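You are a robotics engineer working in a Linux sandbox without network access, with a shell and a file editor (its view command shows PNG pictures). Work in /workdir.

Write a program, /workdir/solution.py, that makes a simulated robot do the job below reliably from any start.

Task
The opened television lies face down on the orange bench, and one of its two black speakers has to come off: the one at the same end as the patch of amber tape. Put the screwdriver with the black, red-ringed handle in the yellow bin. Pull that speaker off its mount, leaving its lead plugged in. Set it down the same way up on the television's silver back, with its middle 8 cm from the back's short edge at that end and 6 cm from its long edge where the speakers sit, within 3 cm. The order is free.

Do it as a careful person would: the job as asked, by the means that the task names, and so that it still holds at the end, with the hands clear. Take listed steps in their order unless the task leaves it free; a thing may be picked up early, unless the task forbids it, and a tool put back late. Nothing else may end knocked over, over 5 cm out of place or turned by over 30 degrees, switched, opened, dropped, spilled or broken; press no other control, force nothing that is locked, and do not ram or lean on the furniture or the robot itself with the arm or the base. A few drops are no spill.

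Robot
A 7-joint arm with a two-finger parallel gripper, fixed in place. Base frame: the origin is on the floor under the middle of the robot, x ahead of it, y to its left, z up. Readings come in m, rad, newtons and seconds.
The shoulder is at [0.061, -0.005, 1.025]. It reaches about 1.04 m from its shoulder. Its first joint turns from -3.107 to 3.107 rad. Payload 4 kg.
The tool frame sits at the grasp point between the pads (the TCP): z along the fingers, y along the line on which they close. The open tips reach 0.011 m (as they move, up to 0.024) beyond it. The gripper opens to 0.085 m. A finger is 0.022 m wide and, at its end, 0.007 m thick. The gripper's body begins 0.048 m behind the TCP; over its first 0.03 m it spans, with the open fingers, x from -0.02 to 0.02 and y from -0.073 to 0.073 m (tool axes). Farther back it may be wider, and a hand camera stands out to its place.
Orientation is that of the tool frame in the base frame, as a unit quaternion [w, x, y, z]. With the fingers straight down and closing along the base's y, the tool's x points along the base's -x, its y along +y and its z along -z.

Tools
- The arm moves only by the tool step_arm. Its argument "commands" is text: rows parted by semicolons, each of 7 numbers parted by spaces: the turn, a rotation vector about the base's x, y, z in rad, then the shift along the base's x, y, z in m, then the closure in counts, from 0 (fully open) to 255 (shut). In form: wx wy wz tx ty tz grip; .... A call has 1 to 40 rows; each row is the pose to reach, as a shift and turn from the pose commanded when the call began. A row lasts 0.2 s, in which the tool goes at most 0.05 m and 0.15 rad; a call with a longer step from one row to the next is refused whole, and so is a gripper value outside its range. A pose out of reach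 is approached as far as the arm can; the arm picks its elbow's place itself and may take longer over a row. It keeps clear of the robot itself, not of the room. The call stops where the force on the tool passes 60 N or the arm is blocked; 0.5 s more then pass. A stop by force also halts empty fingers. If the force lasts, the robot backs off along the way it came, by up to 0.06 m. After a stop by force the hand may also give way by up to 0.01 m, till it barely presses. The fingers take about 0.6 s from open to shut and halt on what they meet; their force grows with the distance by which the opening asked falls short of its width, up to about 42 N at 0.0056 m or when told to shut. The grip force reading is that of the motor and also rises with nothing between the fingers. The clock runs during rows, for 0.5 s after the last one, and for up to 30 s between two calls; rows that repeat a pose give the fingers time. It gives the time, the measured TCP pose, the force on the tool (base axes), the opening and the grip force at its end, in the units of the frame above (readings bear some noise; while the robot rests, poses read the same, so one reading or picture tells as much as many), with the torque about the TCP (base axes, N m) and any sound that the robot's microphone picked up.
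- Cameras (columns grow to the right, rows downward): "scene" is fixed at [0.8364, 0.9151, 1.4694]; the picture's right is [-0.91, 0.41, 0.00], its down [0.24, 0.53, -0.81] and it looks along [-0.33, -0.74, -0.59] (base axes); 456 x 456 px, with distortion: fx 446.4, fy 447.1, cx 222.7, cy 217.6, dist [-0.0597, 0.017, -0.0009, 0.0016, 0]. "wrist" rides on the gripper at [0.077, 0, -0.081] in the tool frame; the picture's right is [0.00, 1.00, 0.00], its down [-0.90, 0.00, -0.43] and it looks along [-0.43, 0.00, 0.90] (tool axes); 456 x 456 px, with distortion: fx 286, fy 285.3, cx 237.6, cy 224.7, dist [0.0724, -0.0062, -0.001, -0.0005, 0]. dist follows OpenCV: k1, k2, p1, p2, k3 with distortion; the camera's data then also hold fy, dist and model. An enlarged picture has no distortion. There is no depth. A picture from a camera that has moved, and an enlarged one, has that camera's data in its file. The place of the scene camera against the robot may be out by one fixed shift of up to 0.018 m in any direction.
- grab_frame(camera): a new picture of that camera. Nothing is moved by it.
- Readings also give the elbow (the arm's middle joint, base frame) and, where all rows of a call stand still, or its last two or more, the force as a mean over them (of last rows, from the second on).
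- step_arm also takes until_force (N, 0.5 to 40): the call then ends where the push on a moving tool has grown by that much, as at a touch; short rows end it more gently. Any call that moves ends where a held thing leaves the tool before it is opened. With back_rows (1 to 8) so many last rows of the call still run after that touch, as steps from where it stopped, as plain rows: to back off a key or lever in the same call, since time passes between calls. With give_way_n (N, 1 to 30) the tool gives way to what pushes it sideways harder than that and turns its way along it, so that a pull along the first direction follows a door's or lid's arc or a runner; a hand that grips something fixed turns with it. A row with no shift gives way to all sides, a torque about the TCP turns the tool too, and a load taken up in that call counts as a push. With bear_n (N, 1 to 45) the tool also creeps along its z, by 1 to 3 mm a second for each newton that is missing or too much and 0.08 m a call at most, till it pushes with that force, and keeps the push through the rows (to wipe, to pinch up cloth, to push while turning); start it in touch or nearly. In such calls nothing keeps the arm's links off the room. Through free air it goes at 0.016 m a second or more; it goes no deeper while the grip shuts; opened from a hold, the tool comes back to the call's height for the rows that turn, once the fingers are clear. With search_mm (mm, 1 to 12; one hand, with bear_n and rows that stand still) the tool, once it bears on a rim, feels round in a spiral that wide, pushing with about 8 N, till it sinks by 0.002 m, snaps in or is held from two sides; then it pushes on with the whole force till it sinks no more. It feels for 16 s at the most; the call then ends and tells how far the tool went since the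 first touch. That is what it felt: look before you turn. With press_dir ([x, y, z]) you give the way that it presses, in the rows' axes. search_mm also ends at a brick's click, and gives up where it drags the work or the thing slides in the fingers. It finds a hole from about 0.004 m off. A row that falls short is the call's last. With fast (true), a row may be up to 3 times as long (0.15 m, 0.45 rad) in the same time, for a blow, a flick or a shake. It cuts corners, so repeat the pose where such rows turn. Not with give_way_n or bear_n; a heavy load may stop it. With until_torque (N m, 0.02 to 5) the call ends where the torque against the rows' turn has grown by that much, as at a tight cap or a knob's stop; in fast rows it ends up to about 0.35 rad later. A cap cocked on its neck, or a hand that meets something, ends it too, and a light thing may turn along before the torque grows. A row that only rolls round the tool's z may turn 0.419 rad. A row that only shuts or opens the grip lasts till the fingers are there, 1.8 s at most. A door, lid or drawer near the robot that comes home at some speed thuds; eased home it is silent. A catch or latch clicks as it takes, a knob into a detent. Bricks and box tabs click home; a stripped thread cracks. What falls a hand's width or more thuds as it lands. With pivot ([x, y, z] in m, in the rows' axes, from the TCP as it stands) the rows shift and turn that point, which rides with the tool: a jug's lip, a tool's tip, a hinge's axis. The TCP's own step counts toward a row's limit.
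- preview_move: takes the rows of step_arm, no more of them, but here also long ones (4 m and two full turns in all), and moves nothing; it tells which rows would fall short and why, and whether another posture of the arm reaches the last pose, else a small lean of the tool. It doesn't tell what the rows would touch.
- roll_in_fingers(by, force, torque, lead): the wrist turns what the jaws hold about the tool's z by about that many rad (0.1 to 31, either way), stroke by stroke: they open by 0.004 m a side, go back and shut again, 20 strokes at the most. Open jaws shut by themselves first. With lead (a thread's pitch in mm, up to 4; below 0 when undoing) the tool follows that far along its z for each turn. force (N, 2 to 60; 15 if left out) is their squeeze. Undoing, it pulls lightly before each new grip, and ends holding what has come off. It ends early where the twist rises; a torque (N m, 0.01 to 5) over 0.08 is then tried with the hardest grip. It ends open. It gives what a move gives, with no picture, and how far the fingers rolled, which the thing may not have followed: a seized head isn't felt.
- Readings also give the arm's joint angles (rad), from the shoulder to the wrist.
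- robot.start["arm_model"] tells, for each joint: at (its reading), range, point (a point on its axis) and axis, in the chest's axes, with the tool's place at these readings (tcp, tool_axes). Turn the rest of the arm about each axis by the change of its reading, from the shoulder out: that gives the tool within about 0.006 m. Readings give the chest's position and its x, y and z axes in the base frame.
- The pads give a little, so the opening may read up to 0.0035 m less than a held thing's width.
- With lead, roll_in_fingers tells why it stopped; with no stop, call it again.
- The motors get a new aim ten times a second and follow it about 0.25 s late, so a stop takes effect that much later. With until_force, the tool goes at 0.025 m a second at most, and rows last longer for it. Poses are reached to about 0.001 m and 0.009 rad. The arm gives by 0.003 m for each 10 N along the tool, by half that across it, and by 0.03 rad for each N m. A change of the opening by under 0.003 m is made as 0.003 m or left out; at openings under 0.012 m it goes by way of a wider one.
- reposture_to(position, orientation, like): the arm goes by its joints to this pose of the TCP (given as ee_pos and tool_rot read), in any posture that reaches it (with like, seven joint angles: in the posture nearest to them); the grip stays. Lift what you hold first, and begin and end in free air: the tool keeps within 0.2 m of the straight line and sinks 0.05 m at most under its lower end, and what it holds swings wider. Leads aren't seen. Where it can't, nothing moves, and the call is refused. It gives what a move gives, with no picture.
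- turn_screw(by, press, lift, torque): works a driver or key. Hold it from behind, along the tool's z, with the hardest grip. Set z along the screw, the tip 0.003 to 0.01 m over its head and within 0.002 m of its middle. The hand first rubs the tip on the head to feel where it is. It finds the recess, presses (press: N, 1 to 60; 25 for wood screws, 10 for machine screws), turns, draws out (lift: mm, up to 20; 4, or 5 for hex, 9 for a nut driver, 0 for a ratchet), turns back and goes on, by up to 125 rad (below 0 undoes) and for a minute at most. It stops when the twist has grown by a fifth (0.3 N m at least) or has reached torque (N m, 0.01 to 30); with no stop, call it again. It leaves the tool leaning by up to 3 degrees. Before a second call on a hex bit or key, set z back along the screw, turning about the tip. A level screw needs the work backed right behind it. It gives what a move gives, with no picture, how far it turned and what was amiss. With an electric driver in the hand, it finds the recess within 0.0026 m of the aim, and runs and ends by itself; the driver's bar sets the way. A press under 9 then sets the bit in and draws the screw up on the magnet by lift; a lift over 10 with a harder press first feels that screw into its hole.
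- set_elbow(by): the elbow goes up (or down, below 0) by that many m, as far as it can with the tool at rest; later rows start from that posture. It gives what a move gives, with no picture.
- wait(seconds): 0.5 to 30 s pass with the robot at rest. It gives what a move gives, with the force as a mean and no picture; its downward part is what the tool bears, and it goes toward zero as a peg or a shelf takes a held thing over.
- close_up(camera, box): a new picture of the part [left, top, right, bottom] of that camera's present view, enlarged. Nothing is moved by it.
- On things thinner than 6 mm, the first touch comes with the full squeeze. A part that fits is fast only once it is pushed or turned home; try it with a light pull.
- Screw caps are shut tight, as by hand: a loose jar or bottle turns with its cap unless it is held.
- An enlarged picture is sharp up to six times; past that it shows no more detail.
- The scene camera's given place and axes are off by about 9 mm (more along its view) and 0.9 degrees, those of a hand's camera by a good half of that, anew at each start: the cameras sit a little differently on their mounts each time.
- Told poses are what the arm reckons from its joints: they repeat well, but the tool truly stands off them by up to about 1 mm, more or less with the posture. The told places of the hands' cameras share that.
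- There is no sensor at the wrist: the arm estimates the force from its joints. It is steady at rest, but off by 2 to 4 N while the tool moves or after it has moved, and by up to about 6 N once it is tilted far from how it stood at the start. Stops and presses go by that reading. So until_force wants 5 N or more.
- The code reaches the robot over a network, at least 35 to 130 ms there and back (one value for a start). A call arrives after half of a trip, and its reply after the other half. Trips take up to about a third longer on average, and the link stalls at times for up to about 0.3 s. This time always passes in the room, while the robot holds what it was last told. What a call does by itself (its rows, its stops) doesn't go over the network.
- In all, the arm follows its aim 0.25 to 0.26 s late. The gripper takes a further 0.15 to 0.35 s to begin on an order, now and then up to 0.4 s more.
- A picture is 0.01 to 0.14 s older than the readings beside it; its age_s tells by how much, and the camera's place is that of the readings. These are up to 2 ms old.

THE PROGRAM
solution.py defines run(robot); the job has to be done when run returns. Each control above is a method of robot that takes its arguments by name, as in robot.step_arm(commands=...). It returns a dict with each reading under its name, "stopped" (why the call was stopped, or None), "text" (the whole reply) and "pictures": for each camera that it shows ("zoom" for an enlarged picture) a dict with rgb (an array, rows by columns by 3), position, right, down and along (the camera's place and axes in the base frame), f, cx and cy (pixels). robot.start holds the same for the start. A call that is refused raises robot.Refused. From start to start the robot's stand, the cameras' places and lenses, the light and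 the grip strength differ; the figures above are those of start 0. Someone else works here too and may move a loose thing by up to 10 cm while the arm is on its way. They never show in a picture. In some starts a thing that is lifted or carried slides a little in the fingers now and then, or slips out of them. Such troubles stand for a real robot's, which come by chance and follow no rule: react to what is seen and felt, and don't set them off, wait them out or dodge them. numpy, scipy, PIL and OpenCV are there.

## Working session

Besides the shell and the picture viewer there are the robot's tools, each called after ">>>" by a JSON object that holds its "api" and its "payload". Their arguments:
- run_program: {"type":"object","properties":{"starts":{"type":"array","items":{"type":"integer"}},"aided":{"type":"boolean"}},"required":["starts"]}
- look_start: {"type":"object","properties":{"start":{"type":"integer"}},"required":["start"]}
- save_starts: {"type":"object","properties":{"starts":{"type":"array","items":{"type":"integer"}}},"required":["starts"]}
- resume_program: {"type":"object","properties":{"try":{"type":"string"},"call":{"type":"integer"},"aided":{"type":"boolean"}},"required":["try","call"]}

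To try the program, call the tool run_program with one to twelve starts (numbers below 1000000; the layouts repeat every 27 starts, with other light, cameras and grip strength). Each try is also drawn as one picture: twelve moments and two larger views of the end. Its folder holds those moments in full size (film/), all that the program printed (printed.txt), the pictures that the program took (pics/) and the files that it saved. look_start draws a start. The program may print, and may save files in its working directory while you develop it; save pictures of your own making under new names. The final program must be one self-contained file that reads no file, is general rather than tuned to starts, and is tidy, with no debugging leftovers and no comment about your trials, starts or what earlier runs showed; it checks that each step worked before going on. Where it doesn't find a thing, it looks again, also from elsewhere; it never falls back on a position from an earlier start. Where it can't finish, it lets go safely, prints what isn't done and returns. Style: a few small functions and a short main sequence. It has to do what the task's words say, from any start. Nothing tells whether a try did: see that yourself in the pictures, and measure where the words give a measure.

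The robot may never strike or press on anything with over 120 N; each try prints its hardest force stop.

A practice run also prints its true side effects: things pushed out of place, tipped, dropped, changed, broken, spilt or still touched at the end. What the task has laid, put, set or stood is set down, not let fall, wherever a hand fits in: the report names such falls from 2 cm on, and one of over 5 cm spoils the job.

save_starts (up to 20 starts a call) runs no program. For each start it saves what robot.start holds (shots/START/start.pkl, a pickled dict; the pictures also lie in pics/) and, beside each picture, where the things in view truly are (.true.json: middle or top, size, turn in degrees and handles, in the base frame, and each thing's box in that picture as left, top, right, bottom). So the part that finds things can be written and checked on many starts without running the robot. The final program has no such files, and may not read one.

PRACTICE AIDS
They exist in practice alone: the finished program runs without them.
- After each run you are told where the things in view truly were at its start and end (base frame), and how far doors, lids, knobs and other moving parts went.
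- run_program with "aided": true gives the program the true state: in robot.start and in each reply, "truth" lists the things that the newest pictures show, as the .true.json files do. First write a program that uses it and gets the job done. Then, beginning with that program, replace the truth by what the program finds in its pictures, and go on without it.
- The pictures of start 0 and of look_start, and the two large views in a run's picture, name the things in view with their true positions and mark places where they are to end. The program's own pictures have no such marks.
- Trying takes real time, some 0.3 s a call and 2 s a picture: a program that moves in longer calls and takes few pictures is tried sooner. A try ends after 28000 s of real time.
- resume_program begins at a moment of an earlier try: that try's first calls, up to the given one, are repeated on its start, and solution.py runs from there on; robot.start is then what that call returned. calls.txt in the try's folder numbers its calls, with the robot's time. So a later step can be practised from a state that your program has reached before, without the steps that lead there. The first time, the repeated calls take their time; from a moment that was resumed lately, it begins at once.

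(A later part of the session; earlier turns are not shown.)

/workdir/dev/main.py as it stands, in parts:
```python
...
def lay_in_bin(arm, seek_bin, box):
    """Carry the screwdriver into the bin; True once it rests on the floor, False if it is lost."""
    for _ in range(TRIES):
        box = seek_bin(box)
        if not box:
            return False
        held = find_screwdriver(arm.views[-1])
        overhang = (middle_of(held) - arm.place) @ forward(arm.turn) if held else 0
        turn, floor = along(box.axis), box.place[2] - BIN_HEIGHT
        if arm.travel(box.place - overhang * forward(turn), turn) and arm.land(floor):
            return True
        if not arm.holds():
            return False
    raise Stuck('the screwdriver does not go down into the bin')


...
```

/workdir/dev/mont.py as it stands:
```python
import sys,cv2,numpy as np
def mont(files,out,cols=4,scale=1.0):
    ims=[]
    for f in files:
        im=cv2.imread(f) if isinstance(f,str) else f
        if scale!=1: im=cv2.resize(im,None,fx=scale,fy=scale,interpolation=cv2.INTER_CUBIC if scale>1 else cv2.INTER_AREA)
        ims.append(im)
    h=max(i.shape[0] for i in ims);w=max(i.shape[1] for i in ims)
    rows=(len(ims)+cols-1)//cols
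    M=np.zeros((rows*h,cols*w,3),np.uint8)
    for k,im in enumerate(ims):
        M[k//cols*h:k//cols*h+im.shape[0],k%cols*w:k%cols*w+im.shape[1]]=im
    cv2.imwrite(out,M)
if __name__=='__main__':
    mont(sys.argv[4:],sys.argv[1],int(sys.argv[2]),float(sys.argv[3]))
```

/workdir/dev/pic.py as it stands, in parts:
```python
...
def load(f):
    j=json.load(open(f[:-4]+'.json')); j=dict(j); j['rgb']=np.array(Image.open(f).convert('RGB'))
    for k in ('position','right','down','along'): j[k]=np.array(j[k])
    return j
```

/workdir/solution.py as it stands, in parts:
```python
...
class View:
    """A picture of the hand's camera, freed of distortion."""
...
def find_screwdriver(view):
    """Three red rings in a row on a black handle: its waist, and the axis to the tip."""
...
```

View /workdir/runs/024_start86/film.png

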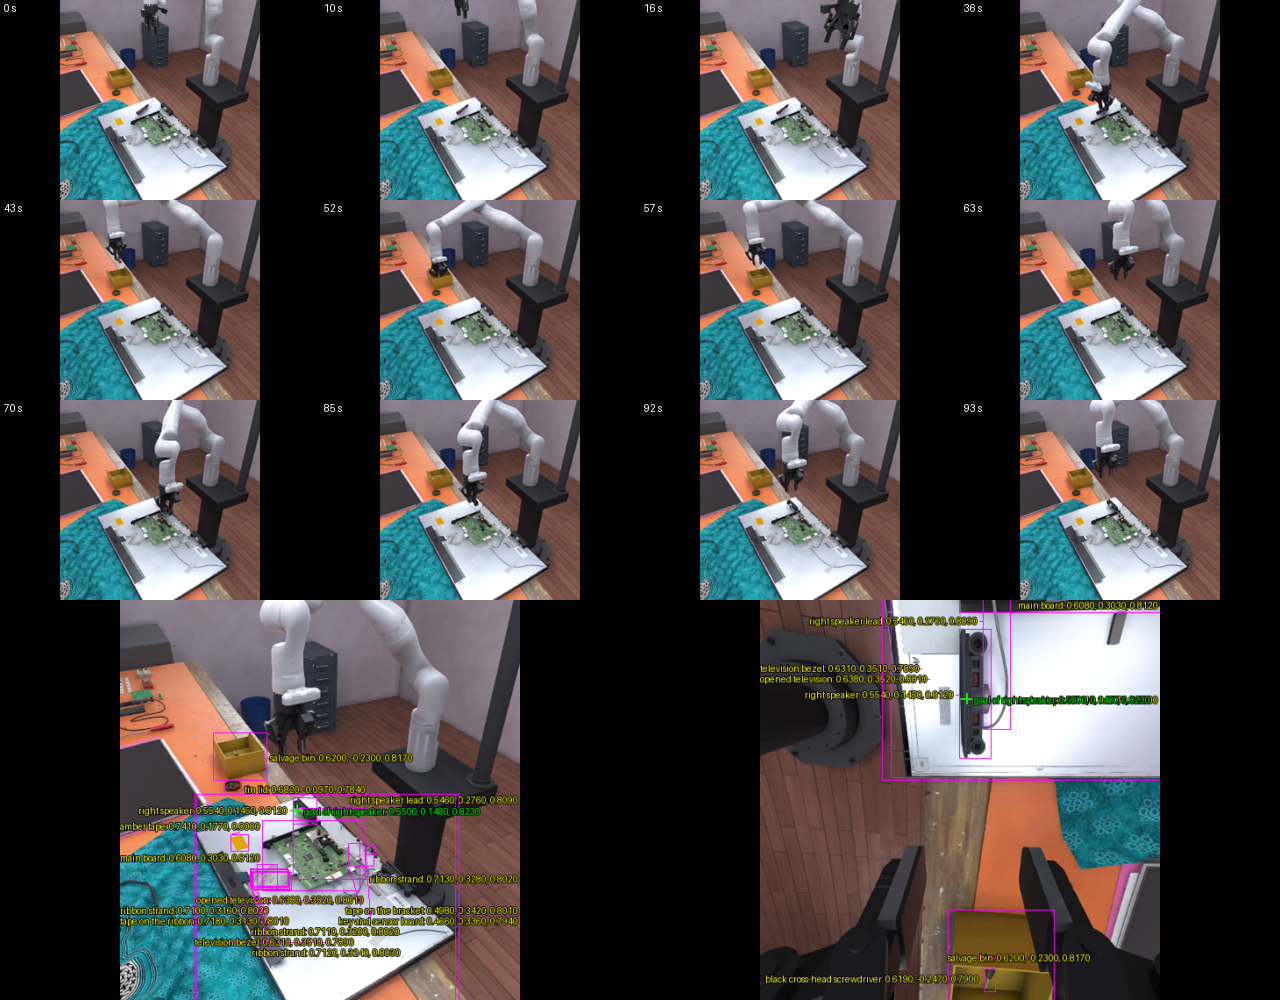

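View /tmp/s86.png

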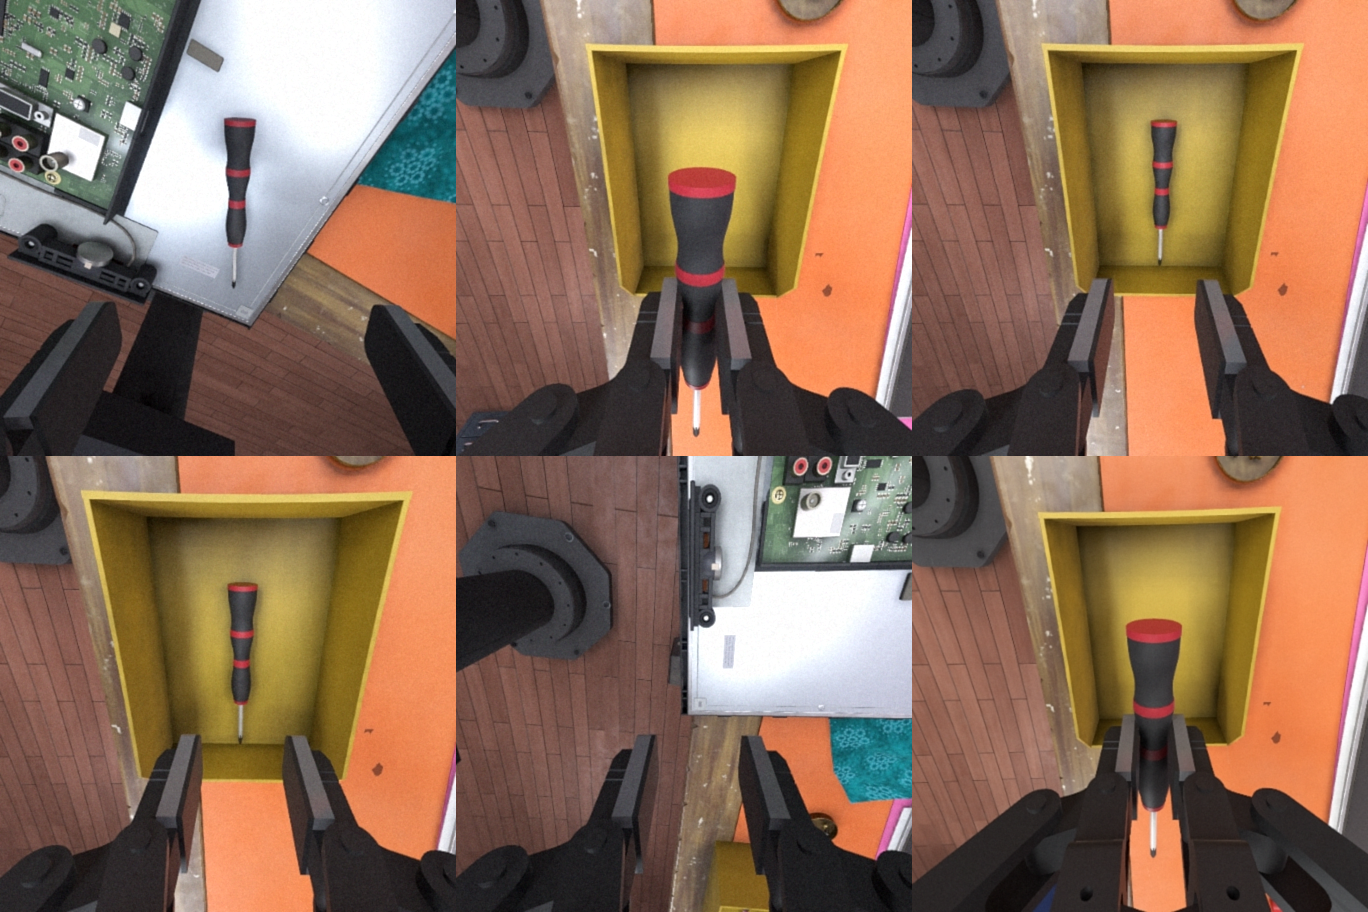

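View /tmp/end_wrist2.png

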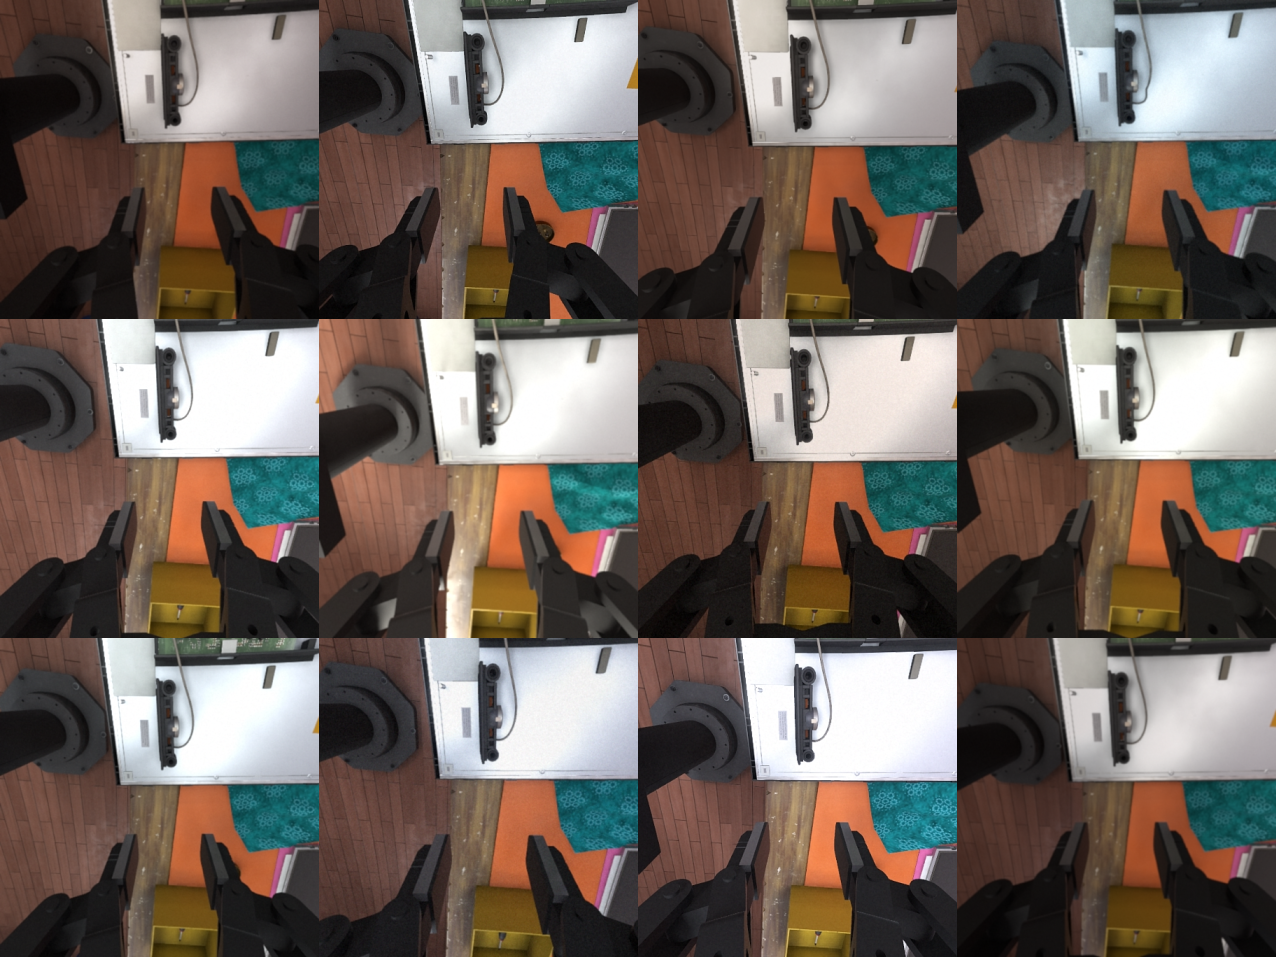

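```bash
cd /workdir; python3 - <<'EOF'
import json, numpy as np, importlib.util
from PIL import Image
sp=importlib.util.spec_from_file_location('s','solution.py'); s=importlib.util.module_from_spec(sp); sp.loader.exec_module(s)
for st in range(77,89):
    b=f'runs/024_start{st}/pics/026_wrist'
    j=json.load(open(b+'.json')); 
    j={k:(np.array(v) if isinstance(v,list) else v) for k,v in j.items()}
    j['rgb']=np.array(Image.open(b+'.png').convert('RGB'))
    try:
        d=s.find_screwdriver(s.View(j,np.zeros(7)))
        print(st, None if d is None else np.round(d.place,3))
    except Exception as e: print(st,'err',e,list(j))
EOF
```

```text
77 [ 0.526 -0.23   0.932]
78 [ 0.562 -0.233  0.926]
79 [ 0.614 -0.237  0.941]
80 [ 0.528 -0.179  0.935]
81 [ 0.619 -0.232  0.93 ]
82 [ 0.52  -0.183  0.931]
83 [ 0.569 -0.182  0.921]
84 [ 0.524 -0.232  0.926]
85 [ 0.572 -0.241  0.93 ]
86 None
87 [ 0.522 -0.182  0.927]
88 [ 0.567 -0.179  0.928]
```

```bash
cd /workdir; cp dev/main.py dev/main_v024.py; sed -i 's/@ forward(arm.turn) if held else 0$/@ forward(arm.turn) if held else MIDDLE - WAIST/' dev/main.py; diff dev/main_v024.py dev/main.py; awk 'length>100' dev/main.py | wc -l; python3 -c "import ast;ast.parse(open('dev/main.py').read())" && cp dev/main.py solution.py; md5sum solution.py
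```

```text
469c469
<         overhang = (middle_of(held) - arm.place) @ forward(arm.turn) if held else 0
---
>         overhang = (middle_of(held) - arm.place) @ forward(arm.turn) if held else MIDDLE - WAIST
0
9ce914774c9ff3473157bb5ded98d910  solution.py
```

>>> {"api": "run_program", "payload": {"starts": [89,90,91,92,93,94,95,96,97,98,99,100], "aided": false}}

```text
start 89: the program ran to its end; ended at 92 s after 46 calls; force stops 0; side effects: none; picture: runs/025_start89/film.png
truly, at the start (base frame, m): black cross-head screwdriver middle [0.487, 0.136, 0.807], turned -150.0 degrees; salvage bin middle [0.52, -0.23, 0.817], turned 0.0 degrees; opened television middle [0.54, 0.353, 0.801], turned -85.0 degrees; right speaker middle [0.401, 0.207, 0.813], turned -85.0 degrees; tin lid middle [0.582, -0.097, 0.784], turned -90.0 degrees
truly, at the end (base frame, m): black cross-head screwdriver middle [0.522, -0.23, 0.79], turned -90.0 degrees; salvage bin middle [0.52, -0.23, 0.817], turned 0.0 degrees; opened television middle [0.54, 0.353, 0.801], turned -84.0 degrees; right speaker middle [0.46, 0.147, 0.811], turned -82.0 degrees; right speaker lead middle [0.449, 0.277, 0.809]; main board middle [0.511, 0.303, 0.812], turned 169.0 degrees; amber tape middle [0.644, 0.179, 0.8], its own corners [[0.629, 0.205, 0.8], [0.63, 0.152, 0.8], [0.66, 0.153, 0.8], [0.659, 0.206, 0.8]], 100% lying open; tin lid middle [0.582, -0.097, 0.784], turned -90.0 degrees; ribbon strand middle [0.612, 0.317, 0.802]; tape on the ribbon middle [0.62, 0.314, 0.801], its own corners [[0.641, 0.347, 0.799], [0.588, 0.293, 0.799], [0.599, 0.281, 0.799], [0.651, 0.336, 0.799]], 100% lying open; ribbon strand middle [0.614, 0.321, 0.802]; television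 bezel middle [0.533, 0.352, 0.789], turned -84.0 degrees; ribbon strand middle [0.615, 0.325, 0.803]; ribbon strand middle [0.616, 0.329, 0.802]; ribbon strand middle [0.617, 0.333, 0.802]; ribbon plug middle [0.665, 0.3, 0.803], turned -84.0 degrees
The screwdriver is laid in the bin.
The speaker stands 10 mm from its place.

start 90: the program ran to its end; ended at 88 s after 46 calls; force stops 0; side effects: none; picture: runs/025_start90/film.png
truly, at the start (base frame, m): black cross-head screwdriver middle [0.537, 0.136, 0.807], turned -150.0 degrees; salvage bin middle [0.57, -0.23, 0.817], turned 0.0 degrees; opened television middle [0.59, 0.353, 0.801], turned -85.0 degrees; right speaker middle [0.451, 0.207, 0.813], turned -85.0 degrees
truly, at the end (base frame, m): black cross-head screwdriver middle [0.57, -0.234, 0.79], turned -90.0 degrees; salvage bin middle [0.57, -0.23, 0.817], turned 0.0 degrees; opened television middle [0.59, 0.353, 0.801], turned -85.0 degrees; right speaker middle [0.504, 0.146, 0.812], turned -84.0 degrees; right speaker lead middle [0.497, 0.277, 0.809]; main board middle [0.56, 0.303, 0.812], turned 168.0 degrees; amber tape middle [0.693, 0.179, 0.8], its own corners [[0.677, 0.205, 0.799], [0.679, 0.152, 0.8], [0.709, 0.152, 0.8], [0.707, 0.206, 0.8]], 100% lying open; tin lid middle [0.632, -0.097, 0.784], turned -90.0 degrees; tape on the bracket middle [0.45, 0.342, 0.801], its own corners [[0.438, 0.381, 0.801], [0.445, 0.301, 0.801], [0.463, 0.303, 0.801], [0.456, 0.383, 0.801]], 100% lying open; key and sensor board middle [0.418, 0.336, 0.795], turned -85.0 degrees; ribbon strand middle [0.662, 0.317, 0.802]; tape on the ribbon middle [0.67, 0.314, 0.801], its own corners [[0.69, 0.347, 0.799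], [0.637, 0.293, 0.799], [0.649, 0.281, 0.799], [0.701, 0.336, 0.799]], 100% lying open; ribbon strand middle [0.663, 0.321, 0.802]; television bezel middle [0.582, 0.352, 0.789], turned -85.0 degrees; ribbon strand middle [0.664, 0.325, 0.803]; ribbon strand middle [0.665, 0.329, 0.802]
The screwdriver is laid in the bin.
The speaker stands 9 mm from its place.

start 91: the program ran to its end; ended at 88 s after 46 calls; force stops 0; side effects: none; picture: runs/025_start91/film.png
truly, at the start (base frame, m): black cross-head screwdriver middle [0.587, 0.136, 0.807], turned -150.0 degrees; salvage bin middle [0.62, -0.23, 0.817], turned 0.0 degrees; opened television middle [0.64, 0.353, 0.801], turned -85.0 degrees; right speaker middle [0.501, 0.207, 0.813], turned -85.0 degrees; key and sensor board middle [0.469, 0.336, 0.795], turned -85.0 degrees; left speaker middle [0.477, 0.454, 0.813], turned -85.0 degrees; tape on the bracket middle [0.5, 0.342, 0.801], its own corners [[0.488, 0.381, 0.801], [0.495, 0.301, 0.801], [0.513, 0.303, 0.801], [0.505, 0.383, 0.801]], 100% lying open; left speaker lead middle [0.514, 0.412, 0.806]; right speaker lead middle [0.527, 0.332, 0.803]; speaker lead plug middle [0.546, 0.385, 0.808], turned 170.0 degrees; key lead middle [0.538, 0.396, 0.802]; key lead plug middle [0.584, 0.389, 0.808], turned 169.0 degrees; main board middle [0.611, 0.303, 0.812], turned 170.0 degrees; backlight lead plug middle [0.605, 0.391, 0.808], turned 170.0 degrees; tape over the leads middle [0.595, 0.42, 0.8], its own corners [[0.56, 0.404, 0.799], [0.634, 0.42, 0.799], [0.631, 0.436, 0.799], [0.556, 0.42, 0.799]], 100% lying open; backlight lead middle [0.559, 0.517, 0.801]
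truly, at the end (base frame, m): black cross-head screwdriver middle [0.62, -0.233, 0.79], turned -90.0 degrees; salvage bin middle [0.62, -0.23, 0.817], turned 0.0 degrees; opened television middle [0.64, 0.353, 0.801], turned -85.0 degrees; right speaker middle [0.555, 0.144, 0.812], turned -84.0 degrees; right speaker lead middle [0.548, 0.276, 0.809]; main board middle [0.61, 0.303, 0.812], turned 174.0 degrees; amber tape middle [0.743, 0.179, 0.8], its own corners [[0.728, 0.205, 0.799], [0.729, 0.152, 0.799], [0.759, 0.153, 0.8], [0.758, 0.206, 0.8]], 100% lying open; tin lid middle [0.682, -0.097, 0.784], turned -90.0 degrees; tape on the bracket middle [0.5, 0.342, 0.801], its own corners [[0.488, 0.381, 0.801], [0.495, 0.301, 0.801], [0.513, 0.303, 0.801], [0.505, 0.383, 0.801]], 100% lying open; key and sensor board middle [0.468, 0.336, 0.794], turned -85.0 degrees; ribbon strand middle [0.712, 0.317, 0.803]; tape on the ribbon middle [0.72, 0.314, 0.801], its own corners [[0.74, 0.347, 0.799], [0.687, 0.293, 0.799], [0.699, 0.281, 0.799], [0.751, 0.336, 0.799]], 100% lying open; ribbon strand middle [0.713, 0.321, 0.802]; television bezel middle [0.633, 0.352, 0.789], turned -85.0 degrees; ribbon strand middle [0.714, 0.325, 0.803]; ribbon strand middle [0.715, 0.329, 0.802]
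The screwdriver is laid in the bin.
The speaker stands 9 mm from its place.

start 92: the program ran to its end; ended at 89 s after 46 calls; force stops 0; side effects: none; picture: runs/025_start92/film.png
truly, at the start (base frame, m): black cross-head screwdriver middle [0.487, 0.186, 0.807], turned -150.0 degrees; salvage bin middle [0.52, -0.18, 0.817], turned 0.0 degrees; opened television middle [0.54, 0.403, 0.801], turned -85.0 degrees; right speaker middle [0.401, 0.257, 0.813], turned -85.0 degrees; tin lid middle [0.582, -0.047, 0.784], turned -90.0 degrees
truly, at the end (base frame, m): black cross-head screwdriver middle [0.52, -0.179, 0.79], turned -90.0 degrees; salvage bin middle [0.52, -0.18, 0.817], turned 0.0 degrees; opened television middle [0.539, 0.402, 0.801], turned -85.0 degrees; right speaker middle [0.458, 0.198, 0.811], turned -83.0 degrees; right speaker lead middle [0.448, 0.327, 0.809]; main board middle [0.51, 0.353, 0.812], turned 169.0 degrees; amber tape middle [0.643, 0.228, 0.8], its own corners [[0.627, 0.254, 0.8], [0.628, 0.201, 0.8], [0.658, 0.202, 0.8], [0.657, 0.255, 0.8]], 100% lying open; tin lid middle [0.582, -0.047, 0.784], turned -90.0 degrees; tape on the bracket middle [0.4, 0.392, 0.801], its own corners [[0.387, 0.431, 0.801], [0.395, 0.351, 0.801], [0.413, 0.353, 0.801], [0.405, 0.433, 0.801]], 100% lying open; key and sensor board middle [0.368, 0.386, 0.795], turned -85.0 degrees; ribbon strand middle [0.611, 0.366, 0.803]; tape on the ribbon middle [0.619, 0.363, 0.801], its own corners [[0.64, 0.396, 0.799], [0.587, 0.342, 0.799], [0.598, 0.331, 0.799], [0.65, 0.385, 0.799]], 100% lying open; ribbon strand middle [0.612, 0.371, 0.802]; television bezel middle [0.532, 0.402, 0.789], turned -85.0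 degrees; ribbon strand middle [0.614, 0.375, 0.803]; ribbon strand middle [0.615, 0.379, 0.802]
The screwdriver is laid in the bin.
The speaker stands 8 mm from its place.

start 93: the program ran to its end; ended at 89 s after 46 calls; force stops 0; side effects: none; picture: runs/025_start93/film.png
truly, at the start (base frame, m): black cross-head screwdriver middle [0.537, 0.186, 0.807], turned -150.0 degrees; salvage bin middle [0.57, -0.18, 0.817], turned 0.0 degrees; opened television middle [0.59, 0.403, 0.801], turned -85.0 degrees; right speaker middle [0.451, 0.257, 0.813], turned -85.0 degrees; board screw middle [0.495, 0.303, 0.804], turned -85.0 degrees; right speaker lead middle [0.477, 0.382, 0.803]; board screw middle [0.487, 0.387, 0.804], turned -85.0 degrees; main board middle [0.561, 0.353, 0.812], turned 170.0 degrees; tape on the bracket middle [0.45, 0.392, 0.801], its own corners [[0.438, 0.431, 0.801], [0.445, 0.351, 0.801], [0.463, 0.353, 0.801], [0.456, 0.433, 0.801]], 100% lying open; key and sensor board middle [0.419, 0.386, 0.795], turned -85.0 degrees; speaker lead plug middle [0.497, 0.435, 0.808], turned 170.0 degrees; key lead middle [0.488, 0.446, 0.802]; key lead plug middle [0.534, 0.438, 0.808], turned 169.0 degrees; left speaker lead middle [0.464, 0.462, 0.806]; backlight lead plug middle [0.555, 0.44, 0.808], turned 170.0 degrees; television bezel middle [0.583, 0.402, 0.789], turned -85.0 degrees
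truly, at the end (base frame, m): black cross-head screwdriver middle [0.571, -0.181, 0.79], turned -90.0 degrees; salvage bin middle [0.57, -0.18, 0.817], turned 0.0 degrees; opened television middle [0.59, 0.403, 0.801], turned -85.0 degrees; right speaker middle [0.507, 0.196, 0.811], turned -84.0 degrees; right speaker lead middle [0.499, 0.326, 0.809]; main board middle [0.56, 0.353, 0.812], turned 168.0 degrees; amber tape middle [0.693, 0.229, 0.8], its own corners [[0.677, 0.255, 0.799], [0.679, 0.202, 0.799], [0.709, 0.203, 0.8], [0.707, 0.256, 0.8]], 100% lying open; tin lid middle [0.632, -0.047, 0.784], turned -90.0 degrees; tape on the bracket middle [0.45, 0.392, 0.801], its own corners [[0.437, 0.431, 0.801], [0.445, 0.351, 0.801], [0.463, 0.353, 0.801], [0.455, 0.433, 0.801]], 100% lying open; key and sensor board middle [0.418, 0.386, 0.795], turned -85.0 degrees; ribbon strand middle [0.662, 0.367, 0.802]; tape on the ribbon middle [0.67, 0.364, 0.801], its own corners [[0.69, 0.397, 0.799], [0.637, 0.343, 0.799], [0.648, 0.331, 0.799], [0.7, 0.386, 0.799]], 100% lying open; ribbon strand middle [0.663, 0.371, 0.802]; television bezel middle [0.582, 0.402, 0.789], turned -85.0 degrees; ribbon strand middle [0.664, 0.375, 0.803]; ribbon strand middle [0.665, 0.379, 0.802]
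The screwdriver is laid in the bin.
The speaker stands 8 mm from its place.

start 94: the program ran to its end; ended at 88 s after 46 calls; force stops 0; side effects: none; picture: runs/025_start94/film.png
truly, at the start (base frame, m): black cross-head screwdriver middle [0.487, 0.136, 0.807], turned -150.0 degrees; salvage bin middle [0.52, -0.23, 0.817], turned 0.0 degrees; opened television middle [0.54, 0.353, 0.801], turned -85.0 degrees; right speaker middle [0.401, 0.207, 0.813], turned -85.0 degrees; tin lid middle [0.582, -0.097, 0.784], turned -90.0 degrees
truly, at the end (base frame, m): black cross-head screwdriver middle [0.52, -0.231, 0.79], turned -90.0 degrees; salvage bin middle [0.52, -0.23, 0.817], turned 0.0 degrees; opened television middle [0.54, 0.352, 0.801], turned -85.0 degrees; right speaker middle [0.458, 0.145, 0.812], turned -83.0 degrees; right speaker lead middle [0.448, 0.276, 0.809]; main board middle [0.51, 0.303, 0.812], turned 169.0 degrees; amber tape middle [0.643, 0.178, 0.8], its own corners [[0.627, 0.204, 0.8], [0.629, 0.151, 0.8], [0.659, 0.152, 0.8], [0.657, 0.205, 0.8]], 100% lying open; tin lid middle [0.582, -0.097, 0.784], turned -90.0 degrees; tape on the bracket middle [0.4, 0.342, 0.801], its own corners [[0.387, 0.381, 0.801], [0.394, 0.301, 0.801], [0.412, 0.303, 0.801], [0.405, 0.382, 0.801]], 100% lying open; key and sensor board middle [0.368, 0.335, 0.795], turned -85.0 degrees; ribbon strand middle [0.612, 0.316, 0.803]; tape on the ribbon middle [0.62, 0.314, 0.801], its own corners [[0.64, 0.347, 0.799], [0.588, 0.292, 0.799], [0.599, 0.281, 0.799], [0.651, 0.335, 0.799]], 100% lying open; ribbon strand middle [0.613, 0.321, 0.802]; television bezel middle [0.532, 0.352, 0.789], turned -85.0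 degrees; ribbon strand middle [0.614, 0.325, 0.803]; ribbon strand middle [0.615, 0.329, 0.802]
The screwdriver is laid in the bin.
The speaker stands 12 mm from its place.

start 95: the program ran to its end; ended at 87 s after 46 calls; force stops 0; side effects: none; picture: runs/025_start95/film.png
truly, at the start (base frame, m): black cross-head screwdriver middle [0.537, 0.136, 0.807], turned -150.0 degrees; salvage bin middle [0.57, -0.23, 0.817], turned 0.0 degrees; opened television middle [0.59, 0.353, 0.801], turned -85.0 degrees; right speaker middle [0.451, 0.207, 0.813], turned -85.0 degrees; key and sensor board middle [0.419, 0.336, 0.795], turned -85.0 degrees; left speaker middle [0.427, 0.454, 0.813], turned -85.0 degrees; tape on the bracket middle [0.45, 0.342, 0.801], its own corners [[0.438, 0.381, 0.801], [0.445, 0.301, 0.801], [0.463, 0.303, 0.801], [0.456, 0.383, 0.801]], 100% lying open; left speaker lead middle [0.464, 0.412, 0.806]; right speaker lead middle [0.477, 0.332, 0.803]; speaker lead plug middle [0.497, 0.385, 0.808], turned 170.0 degrees; key lead middle [0.488, 0.396, 0.802]
truly, at the end (base frame, m): black cross-head screwdriver middle [0.57, -0.233, 0.79], turned -90.0 degrees; salvage bin middle [0.57, -0.23, 0.817], turned 0.0 degrees; opened television middle [0.59, 0.353, 0.801], turned -85.0 degrees; right speaker middle [0.507, 0.146, 0.811], turned -84.0 degrees; right speaker lead middle [0.499, 0.275, 0.809]; main board middle [0.561, 0.303, 0.812], turned 168.0 degrees; amber tape middle [0.694, 0.179, 0.8], its own corners [[0.678, 0.205, 0.8], [0.68, 0.152, 0.8], [0.71, 0.153, 0.8], [0.708, 0.206, 0.8]], 100% lying open; tin lid middle [0.632, -0.097, 0.784], turned -90.0 degrees; tape on the bracket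 middle [0.451, 0.342, 0.801], its own corners [[0.438, 0.381, 0.801], [0.445, 0.301, 0.801], [0.463, 0.303, 0.801], [0.456, 0.383, 0.801]], 100% lying open; key and sensor board middle [0.419, 0.336, 0.795], turned -85.0 degrees; ribbon strand middle [0.662, 0.317, 0.802]; tape on the ribbon middle [0.67, 0.314, 0.801], its own corners [[0.691, 0.347, 0.799], [0.638, 0.293, 0.799], [0.649, 0.281, 0.799], [0.701, 0.336, 0.799]], 100% lying open; ribbon strand middle [0.663, 0.321, 0.802]; television bezel middle [0.583, 0.352, 0.789], turned -85.0 degrees; ribbon strand middle [0.665, 0.325, 0.803]; ribbon strand middle [0.666, 0.329, 0.802]
The screwdriver is laid in the bin.
The speaker stands 9 mm from its place.

start 96: the program ran to its end; ended at 91 s after 46 calls; force stops 0; side effects: none; picture: runs/025_start96/film.png
truly, at the start (base frame, m): black cross-head screwdriver middle [0.587, 0.136, 0.807], turned -150.0 degrees; salvage bin middle [0.62, -0.23, 0.817], turned 0.0 degrees; opened television middle [0.64, 0.353, 0.801], turned -85.0 degrees; right speaker middle [0.501, 0.207, 0.813], turned -85.0 degrees; key and sensor board middle [0.469, 0.336, 0.795], turned -85.0 degrees; tape on the bracket middle [0.5, 0.342, 0.801], its own corners [[0.488, 0.381, 0.801], [0.495, 0.301, 0.801], [0.513, 0.303, 0.801], [0.506, 0.383, 0.801]], 100% lying open; right speaker lead middle [0.527, 0.332, 0.803]
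truly, at the end (base frame, m): black cross-head screwdriver middle [0.62, -0.229, 0.79], turned -90.0 degrees; salvage bin middle [0.62, -0.23, 0.817], turned 0.0 degrees; opened television middle [0.641, 0.353, 0.801], turned -85.0 degrees; right speaker middle [0.559, 0.145, 0.811], turned -84.0 degrees; right speaker lead middle [0.549, 0.275, 0.809]; main board middle [0.611, 0.303, 0.812], turned 175.0 degrees; amber tape middle [0.744, 0.179, 0.8], its own corners [[0.728, 0.205, 0.799], [0.73, 0.152, 0.799], [0.76, 0.153, 0.8], [0.758, 0.206, 0.8]], 100% lying open; tin lid middle [0.682, -0.097, 0.784], turned -90.0 degrees; tape on the bracket middle [0.501, 0.342, 0.801], its own corners [[0.488, 0.381, 0.801], [0.496, 0.301, 0.801], [0.514, 0.303, 0.801], [0.506, 0.383, 0.801]], 100% lying open; key and sensor board middle [0.469, 0.336, 0.794], turned -85.0 degrees; ribbon strand middle [0.713, 0.317, 0.802]; tape on the ribbon middle [0.721, 0.314, 0.801], its own corners [[0.741, 0.347, 0.799], [0.688, 0.293, 0.799], [0.7, 0.281, 0.799], [0.752, 0.336, 0.799]], 100% lying open; ribbon strand middle [0.714, 0.321, 0.802]; television bezel middle [0.633, 0.352, 0.789], turned -85.0 degrees; ribbon strand middle [0.715, 0.325, 0.803]; ribbon strand middle [0.716, 0.329, 0.803]
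The screwdriver is laid in the bin.
The speaker stands 10 mm from its place.

start 97: the program ran to its end; ended at 87 s after 46 calls; force stops 0; side effects: none; picture: runs/025_start97/film.png
truly, at the start (base frame, m): black cross-head screwdriver middle [0.487, 0.186, 0.807], turned -150.0 degrees; salvage bin middle [0.52, -0.18, 0.817], turned 0.0 degrees; opened television middle [0.54, 0.403, 0.801], turned -85.0 degrees; right speaker middle [0.401, 0.257, 0.813], turned -85.0 degrees; tape on the bracket middle [0.4, 0.392, 0.801], its own corners [[0.388, 0.431, 0.801], [0.395, 0.351, 0.801], [0.413, 0.353, 0.801], [0.406, 0.433, 0.801]], 100% lying open; right speaker lead middle [0.427, 0.382, 0.803]; key and sensor board middle [0.369, 0.386, 0.795], turned -85.0 degrees; main board middle [0.511, 0.353, 0.812], turned 170.0 degrees; speaker lead plug middle [0.447, 0.435, 0.808], turned 170.0 degrees; left speaker lead middle [0.414, 0.462, 0.806]; key lead middle [0.438, 0.446, 0.802]; key lead plug middle [0.484, 0.438, 0.808], turned 169.0 degrees; left speaker middle [0.377, 0.504, 0.813], turned -85.0 degrees; backlight lead plug middle [0.505, 0.44, 0.808], turned 170.0 degrees; tape over the leads middle [0.495, 0.47, 0.8], its own corners [[0.46, 0.454, 0.799], [0.534, 0.47, 0.799], [0.531, 0.486, 0.799], [0.456, 0.47, 0.799]], 100% lying open; television bezel middle [0.533, 0.402, 0.789], turned -85.0 degrees
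truly, at the end (base frame, m): black cross-head screwdriver middle [0.521, -0.18, 0.79], turned -90.0 degrees; salvage bin middle [0.52, -0.18, 0.817], turned 0.0 degrees; opened television middle [0.54, 0.403, 0.801], turned -85.0 degrees; right speaker middle [0.459, 0.198, 0.811], turned -83.0 degrees; right speaker lead middle [0.449, 0.327, 0.809]; main board middle [0.511, 0.353, 0.812], turned 168.0 degrees; amber tape middle [0.644, 0.229, 0.8], its own corners [[0.628, 0.255, 0.8], [0.63, 0.202, 0.8], [0.66, 0.203, 0.8], [0.658, 0.256, 0.8]], 100% lying open; tin lid middle [0.582, -0.047, 0.784], turned -90.0 degrees; ribbon strand middle [0.612, 0.367, 0.802]; tape on the ribbon middle [0.62, 0.364, 0.801], its own corners [[0.641, 0.397, 0.799], [0.588, 0.343, 0.799], [0.599, 0.332, 0.799], [0.651, 0.386, 0.799]], 100% lying open; ribbon strand middle [0.613, 0.371, 0.802]; television bezel middle [0.533, 0.402, 0.789], turned -85.0 degrees; ribbon strand middle [0.615, 0.375, 0.803]; ribbon strand middle [0.616, 0.379, 0.802]; ribbon strand middle [0.617, 0.384, 0.802]; ribbon plug middle [0.665, 0.351, 0.803], turned -85.0 degrees
The screwdriver is laid in the bin.
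The speaker stands 9 mm from its place.

start 98: the program ran to its end; ended at 93 s after 46 calls; force stops 0; side effects: none; picture: runs/025_start98/film.png
truly, at the start (base frame, m): black cross-head screwdriver middle [0.537, 0.186, 0.807], turned -150.0 degrees; salvage bin middle [0.57, -0.18, 0.817], turned 0.0 degrees; opened television middle [0.59, 0.403, 0.801], turned -85.0 degrees; right speaker middle [0.451, 0.257, 0.813], turned -85.0 degrees; tin lid middle [0.632, -0.047, 0.784], turned -90.0 degrees
truly, at the end (base frame, m): black cross-head screwdriver middle [0.57, -0.18, 0.79], turned -90.0 degrees; salvage bin middle [0.57, -0.18, 0.817], turned 0.0 degrees; opened television middle [0.59, 0.403, 0.801], turned -85.0 degrees; right speaker middle [0.508, 0.196, 0.811], turned -84.0 degrees; right speaker lead middle [0.498, 0.326, 0.809]; main board middle [0.56, 0.353, 0.812], turned 168.0 degrees; amber tape middle [0.693, 0.228, 0.8], its own corners [[0.677, 0.255, 0.8], [0.679, 0.202, 0.8], [0.709, 0.202, 0.8], [0.707, 0.255, 0.8]], 100% lying open; tin lid middle [0.632, -0.047, 0.784], turned -90.0 degrees; tape on the bracket middle [0.45, 0.392, 0.801], its own corners [[0.437, 0.431, 0.801], [0.445, 0.351, 0.801], [0.463, 0.353, 0.801], [0.455, 0.433, 0.801]], 100% lying open; key and sensor board middle [0.418, 0.386, 0.795], turned -85.0 degrees; ribbon strand middle [0.662, 0.367, 0.803]; tape on the ribbon middle [0.67, 0.364, 0.801], its own corners [[0.69, 0.397, 0.799], [0.637, 0.343, 0.799], [0.649, 0.331, 0.799], [0.701, 0.385, 0.799]], 100% lying open; ribbon strand middle [0.663, 0.371, 0.802]; television bezel middle [0.582, 0.402, 0.789], turned -85.0 degrees; ribbon strand middle [0.664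, 0.375, 0.803]; ribbon strand middle [0.665, 0.379, 0.802]
The screwdriver is laid in the bin.
The speaker stands 9 mm from its place.

start 99: the program ran to its end; ended at 118 s after 67 calls; force stops 0; side effects: none; picture: runs/025_start99/film.png
truly, at the start (base frame, m): black cross-head screwdriver middle [0.487, 0.136, 0.807], turned -150.0 degrees; salvage bin middle [0.52, -0.23, 0.817], turned 0.0 degrees; opened television middle [0.54, 0.353, 0.801], turned -85.0 degrees; right speaker middle [0.401, 0.207, 0.813], turned -85.0 degrees
truly, at the end (base frame, m): black cross-head screwdriver middle [0.519, -0.231, 0.79], turned -90.0 degrees; salvage bin middle [0.52, -0.23, 0.817], turned 0.0 degrees; opened television middle [0.539, 0.352, 0.801], turned -85.0 degrees; right speaker middle [0.457, 0.144, 0.811], turned -84.0 degrees; right speaker lead middle [0.448, 0.274, 0.809]; main board middle [0.509, 0.303, 0.812], turned 169.0 degrees; amber tape middle [0.642, 0.178, 0.8], its own corners [[0.627, 0.204, 0.8], [0.628, 0.151, 0.8], [0.658, 0.152, 0.8], [0.657, 0.205, 0.8]], 100% lying open; tin lid middle [0.582, -0.097, 0.784], turned -90.0 degrees; tape on the bracket middle [0.4, 0.342, 0.801], its own corners [[0.387, 0.381, 0.801], [0.394, 0.301, 0.801], [0.412, 0.303, 0.801], [0.405, 0.383, 0.801]], 100% lying open; key and sensor board middle [0.368, 0.336, 0.795], turned -85.0 degrees; ribbon strand middle [0.611, 0.317, 0.802]; tape on the ribbon middle [0.619, 0.313, 0.801], its own corners [[0.639, 0.346, 0.799], [0.587, 0.292, 0.799], [0.598, 0.281, 0.799], [0.65, 0.335, 0.799]], 100% lying open; ribbon strand middle [0.612, 0.321, 0.802]; ribbon strand middle [0.614, 0.325, 0.803]; television bezel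 middle [0.532, 0.352, 0.789], turned -85.0 degrees; ribbon strand middle [0.615, 0.329, 0.803]
The screwdriver is laid in the bin.
The speaker stands 9 mm from its place.

start 100: the program ran to its end; ended at 88 s after 46 calls; force stops 0; side effects: none; picture: runs/025_start100/film.png
truly, at the start (base frame, m): black cross-head screwdriver middle [0.537, 0.136, 0.807], turned -150.0 degrees; salvage bin middle [0.57, -0.23, 0.817], turned 0.0 degrees; opened television middle [0.59, 0.353, 0.801], turned -85.0 degrees; right speaker middle [0.451, 0.207, 0.813], turned -85.0 degrees; board screw middle [0.495, 0.253, 0.804], turned -85.0 degrees; main board middle [0.561, 0.303, 0.812], turned 170.0 degrees; right speaker lead middle [0.477, 0.332, 0.803]; amber tape middle [0.694, 0.179, 0.8], its own corners [[0.678, 0.205, 0.8], [0.68, 0.152, 0.8], [0.71, 0.153, 0.8], [0.708, 0.206, 0.8]], 100% lying open; tin lid middle [0.632, -0.097, 0.784], turned -90.0 degrees; tape on the bracket middle [0.45, 0.342, 0.801], its own corners [[0.438, 0.381, 0.801], [0.445, 0.301, 0.801], [0.463, 0.303, 0.801], [0.456, 0.383, 0.801]], 100% lying open; key and sensor board middle [0.419, 0.336, 0.795], turned -85.0 degrees; ribbon strand middle [0.662, 0.317, 0.802]; key lead plug middle [0.534, 0.388, 0.808], turned 169.0 degrees; television bezel middle [0.583, 0.352, 0.789], turned -85.0 degrees; tape on the ribbon middle [0.67, 0.314, 0.801], its own corners [[0.691, 0.347, 0.799], [0.638, 0.293, 0.799], [0.649, 0.281, 0.799], [0.701, 0.336, 0.8]], 100% lying open; ribbon strand middle [0.663, 0.321, 0.802]
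truly, at the end (base frame, m): black cross-head screwdriver middle [0.571, -0.231, 0.79], turned -90.0 degrees; salvage bin middle [0.57, -0.23, 0.817], turned 0.0 degrees; opened television middle [0.59, 0.353, 0.801], turned -85.0 degrees; right speaker middle [0.507, 0.145, 0.811], turned -84.0 degrees; right speaker lead middle [0.498, 0.275, 0.809]; main board middle [0.56, 0.303, 0.812], turned 169.0 degrees; amber tape middle [0.693, 0.178, 0.8], its own corners [[0.677, 0.205, 0.8], [0.679, 0.152, 0.8], [0.709, 0.152, 0.8], [0.707, 0.205, 0.8]], 100% lying open; tin lid middle [0.632, -0.097, 0.784], turned -90.0 degrees; key and sensor board middle [0.418, 0.336, 0.795], turned -85.0 degrees; ribbon strand middle [0.662, 0.317, 0.802]; tape on the ribbon middle [0.67, 0.314, 0.801], its own corners [[0.69, 0.347, 0.799], [0.637, 0.293, 0.799], [0.649, 0.281, 0.799], [0.701, 0.335, 0.799]], 100% lying open; ribbon strand middle [0.663, 0.321, 0.802]; television bezel middle [0.582, 0.352, 0.789], turned -85.0 degrees; ribbon strand middle [0.664, 0.325, 0.803]; ribbon strand middle [0.665, 0.329, 0.802]; ribbon strand middle [0.666, 0.333, 0.802]
The screwdriver is laid in the bin.
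The speaker stands 8 mm from its place.
```

```bash
cd /workdir; md5sum solution.py runs/025_start99/solution.py
python3 - <<'EOF'
import numpy as np
E={89:((.54,.353),(.46,.147)),90:((.59,.353),(.504,.146)),91:((.64,.353),(.555,.144)),92:((.539,.402),(.458,.198)),
93:((.59,.403),(.507,.196)),94:((.54,.352),(.458,.145)),95:((.59,.353),(.507,.146)),96:((.641,.353),(.559,.145)),
97:((.54,.403),(.459,.198)),98:((.59,.403),(.508,.196)),99:((.539,.352),(.457,.144)),100:((.59,.353),(.507,.145))}
g=np.array([.55,.148])-np.array([.64,.353])
print({s:round(1000*float(np.linalg.norm(np.array(sp)-np.array(tv)-g))) for s,(tv,sp) in E.items()})
EOF
A=""; for s in $(seq 89 100); do A="$A $(ls runs/025_start$s/pics/*wrist.png | tail -1)"; done
python3 dev/mont.py /tmp/end_wrist3.png 4 0.7 $A
ls runs/025_start99/pics | grep png | tr '\n' ' '; echo
python3 dev/mont.py /tmp/s99.png 4 0.75 $(ls runs/025_start99/pics/*wrist.png | tail -n +7)
cat runs/025_start99/calls.txt | tr '\n' ';'
```

```text
9ce914774c9ff3473157bb5ded98d910  solution.py
9ce914774c9ff3473157bb5ded98d910  runs/025_start99/solution.py
{89: 10, 90: 4, 91: 6, 92: 9, 93: 7, 94: 8, 95: 7, 96: 9, 97: 9, 98: 8, 99: 9, 100: 8}
000_scene.png 000_wrist.png 001_wrist.png 005_wrist.png 007_wrist.png 010_wrist.png 012_wrist.png 015_wrist.png 028_wrist.png 040_wrist.png 052_wrist.png 059_wrist.png 062_wrist.png 064_wrist.png 084_wrist.png 
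1 0.1 s grab_frame;2 7.1 s reposture_to;3 8.5 s step_arm;4 8.6 s grab_frame;5 10.8 s step_arm;6 10.8 s grab_frame;7 13.1 s step_arm;8 13.1 s grab_frame;9 16.5 s step_arm;10 16.6 s grab_frame;11 23.9 s step_arm;12 24.0 s grab_frame;13 25.9 s step_arm;14 26.8 s step_arm;15 28.2 s step_arm;16 32.1 s step_arm;17 33.1 s step_arm;18 34.9 s step_arm;19 36.1 s step_arm;20 37.5 s step_arm;21 38.6 s step_arm;22 39.6 s step_arm;23 39.7 s grab_frame;24 40.7 s step_arm;25 41.7 s step_arm;26 43.1 s step_arm;27 46.9 s step_arm;28 47.9 s step_arm;29 49.3 s step_arm;30 50.7 s step_arm;31 52.3 s step_arm;32 53.3 s step_arm;33 53.4 s grab_frame;34 54.4 s step_arm;35 55.4 s step_arm;36 56.8 s step_arm;37 60.6 s step_arm;38 61.6 s step_arm;39 63.1 s step_arm;40 64.9 s step_arm;41 67.7 s step_arm;42 67.8 s grab_frame;43 68.8 s step_arm;44 76.5 s step_arm;45 78.1 s step_arm;46 80.1 s step_arm;47 81.1 s step_arm;48 81.2 s grab_frame;49 82.2 s step_arm;50 82.2 s grab_frame;51 85.2 s step_arm;52 85.3 s grab_frame;53 87.5 s step_arm;54 88.9 s step_arm;55 90.3 s step_arm;56 94.6 s step_arm;57 95.6 s step_arm;58 97.2 s step_arm;59 99.7 s step_arm;60 102.7 s step_arm;61 103.9 s step_arm;62 109.9 s step_arm;63 113.6 s step_arm;64 115.0 s step_arm;65 116.8 s step_arm;66 118.0 s step_arm;67 118.0 s grab_frame;
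```

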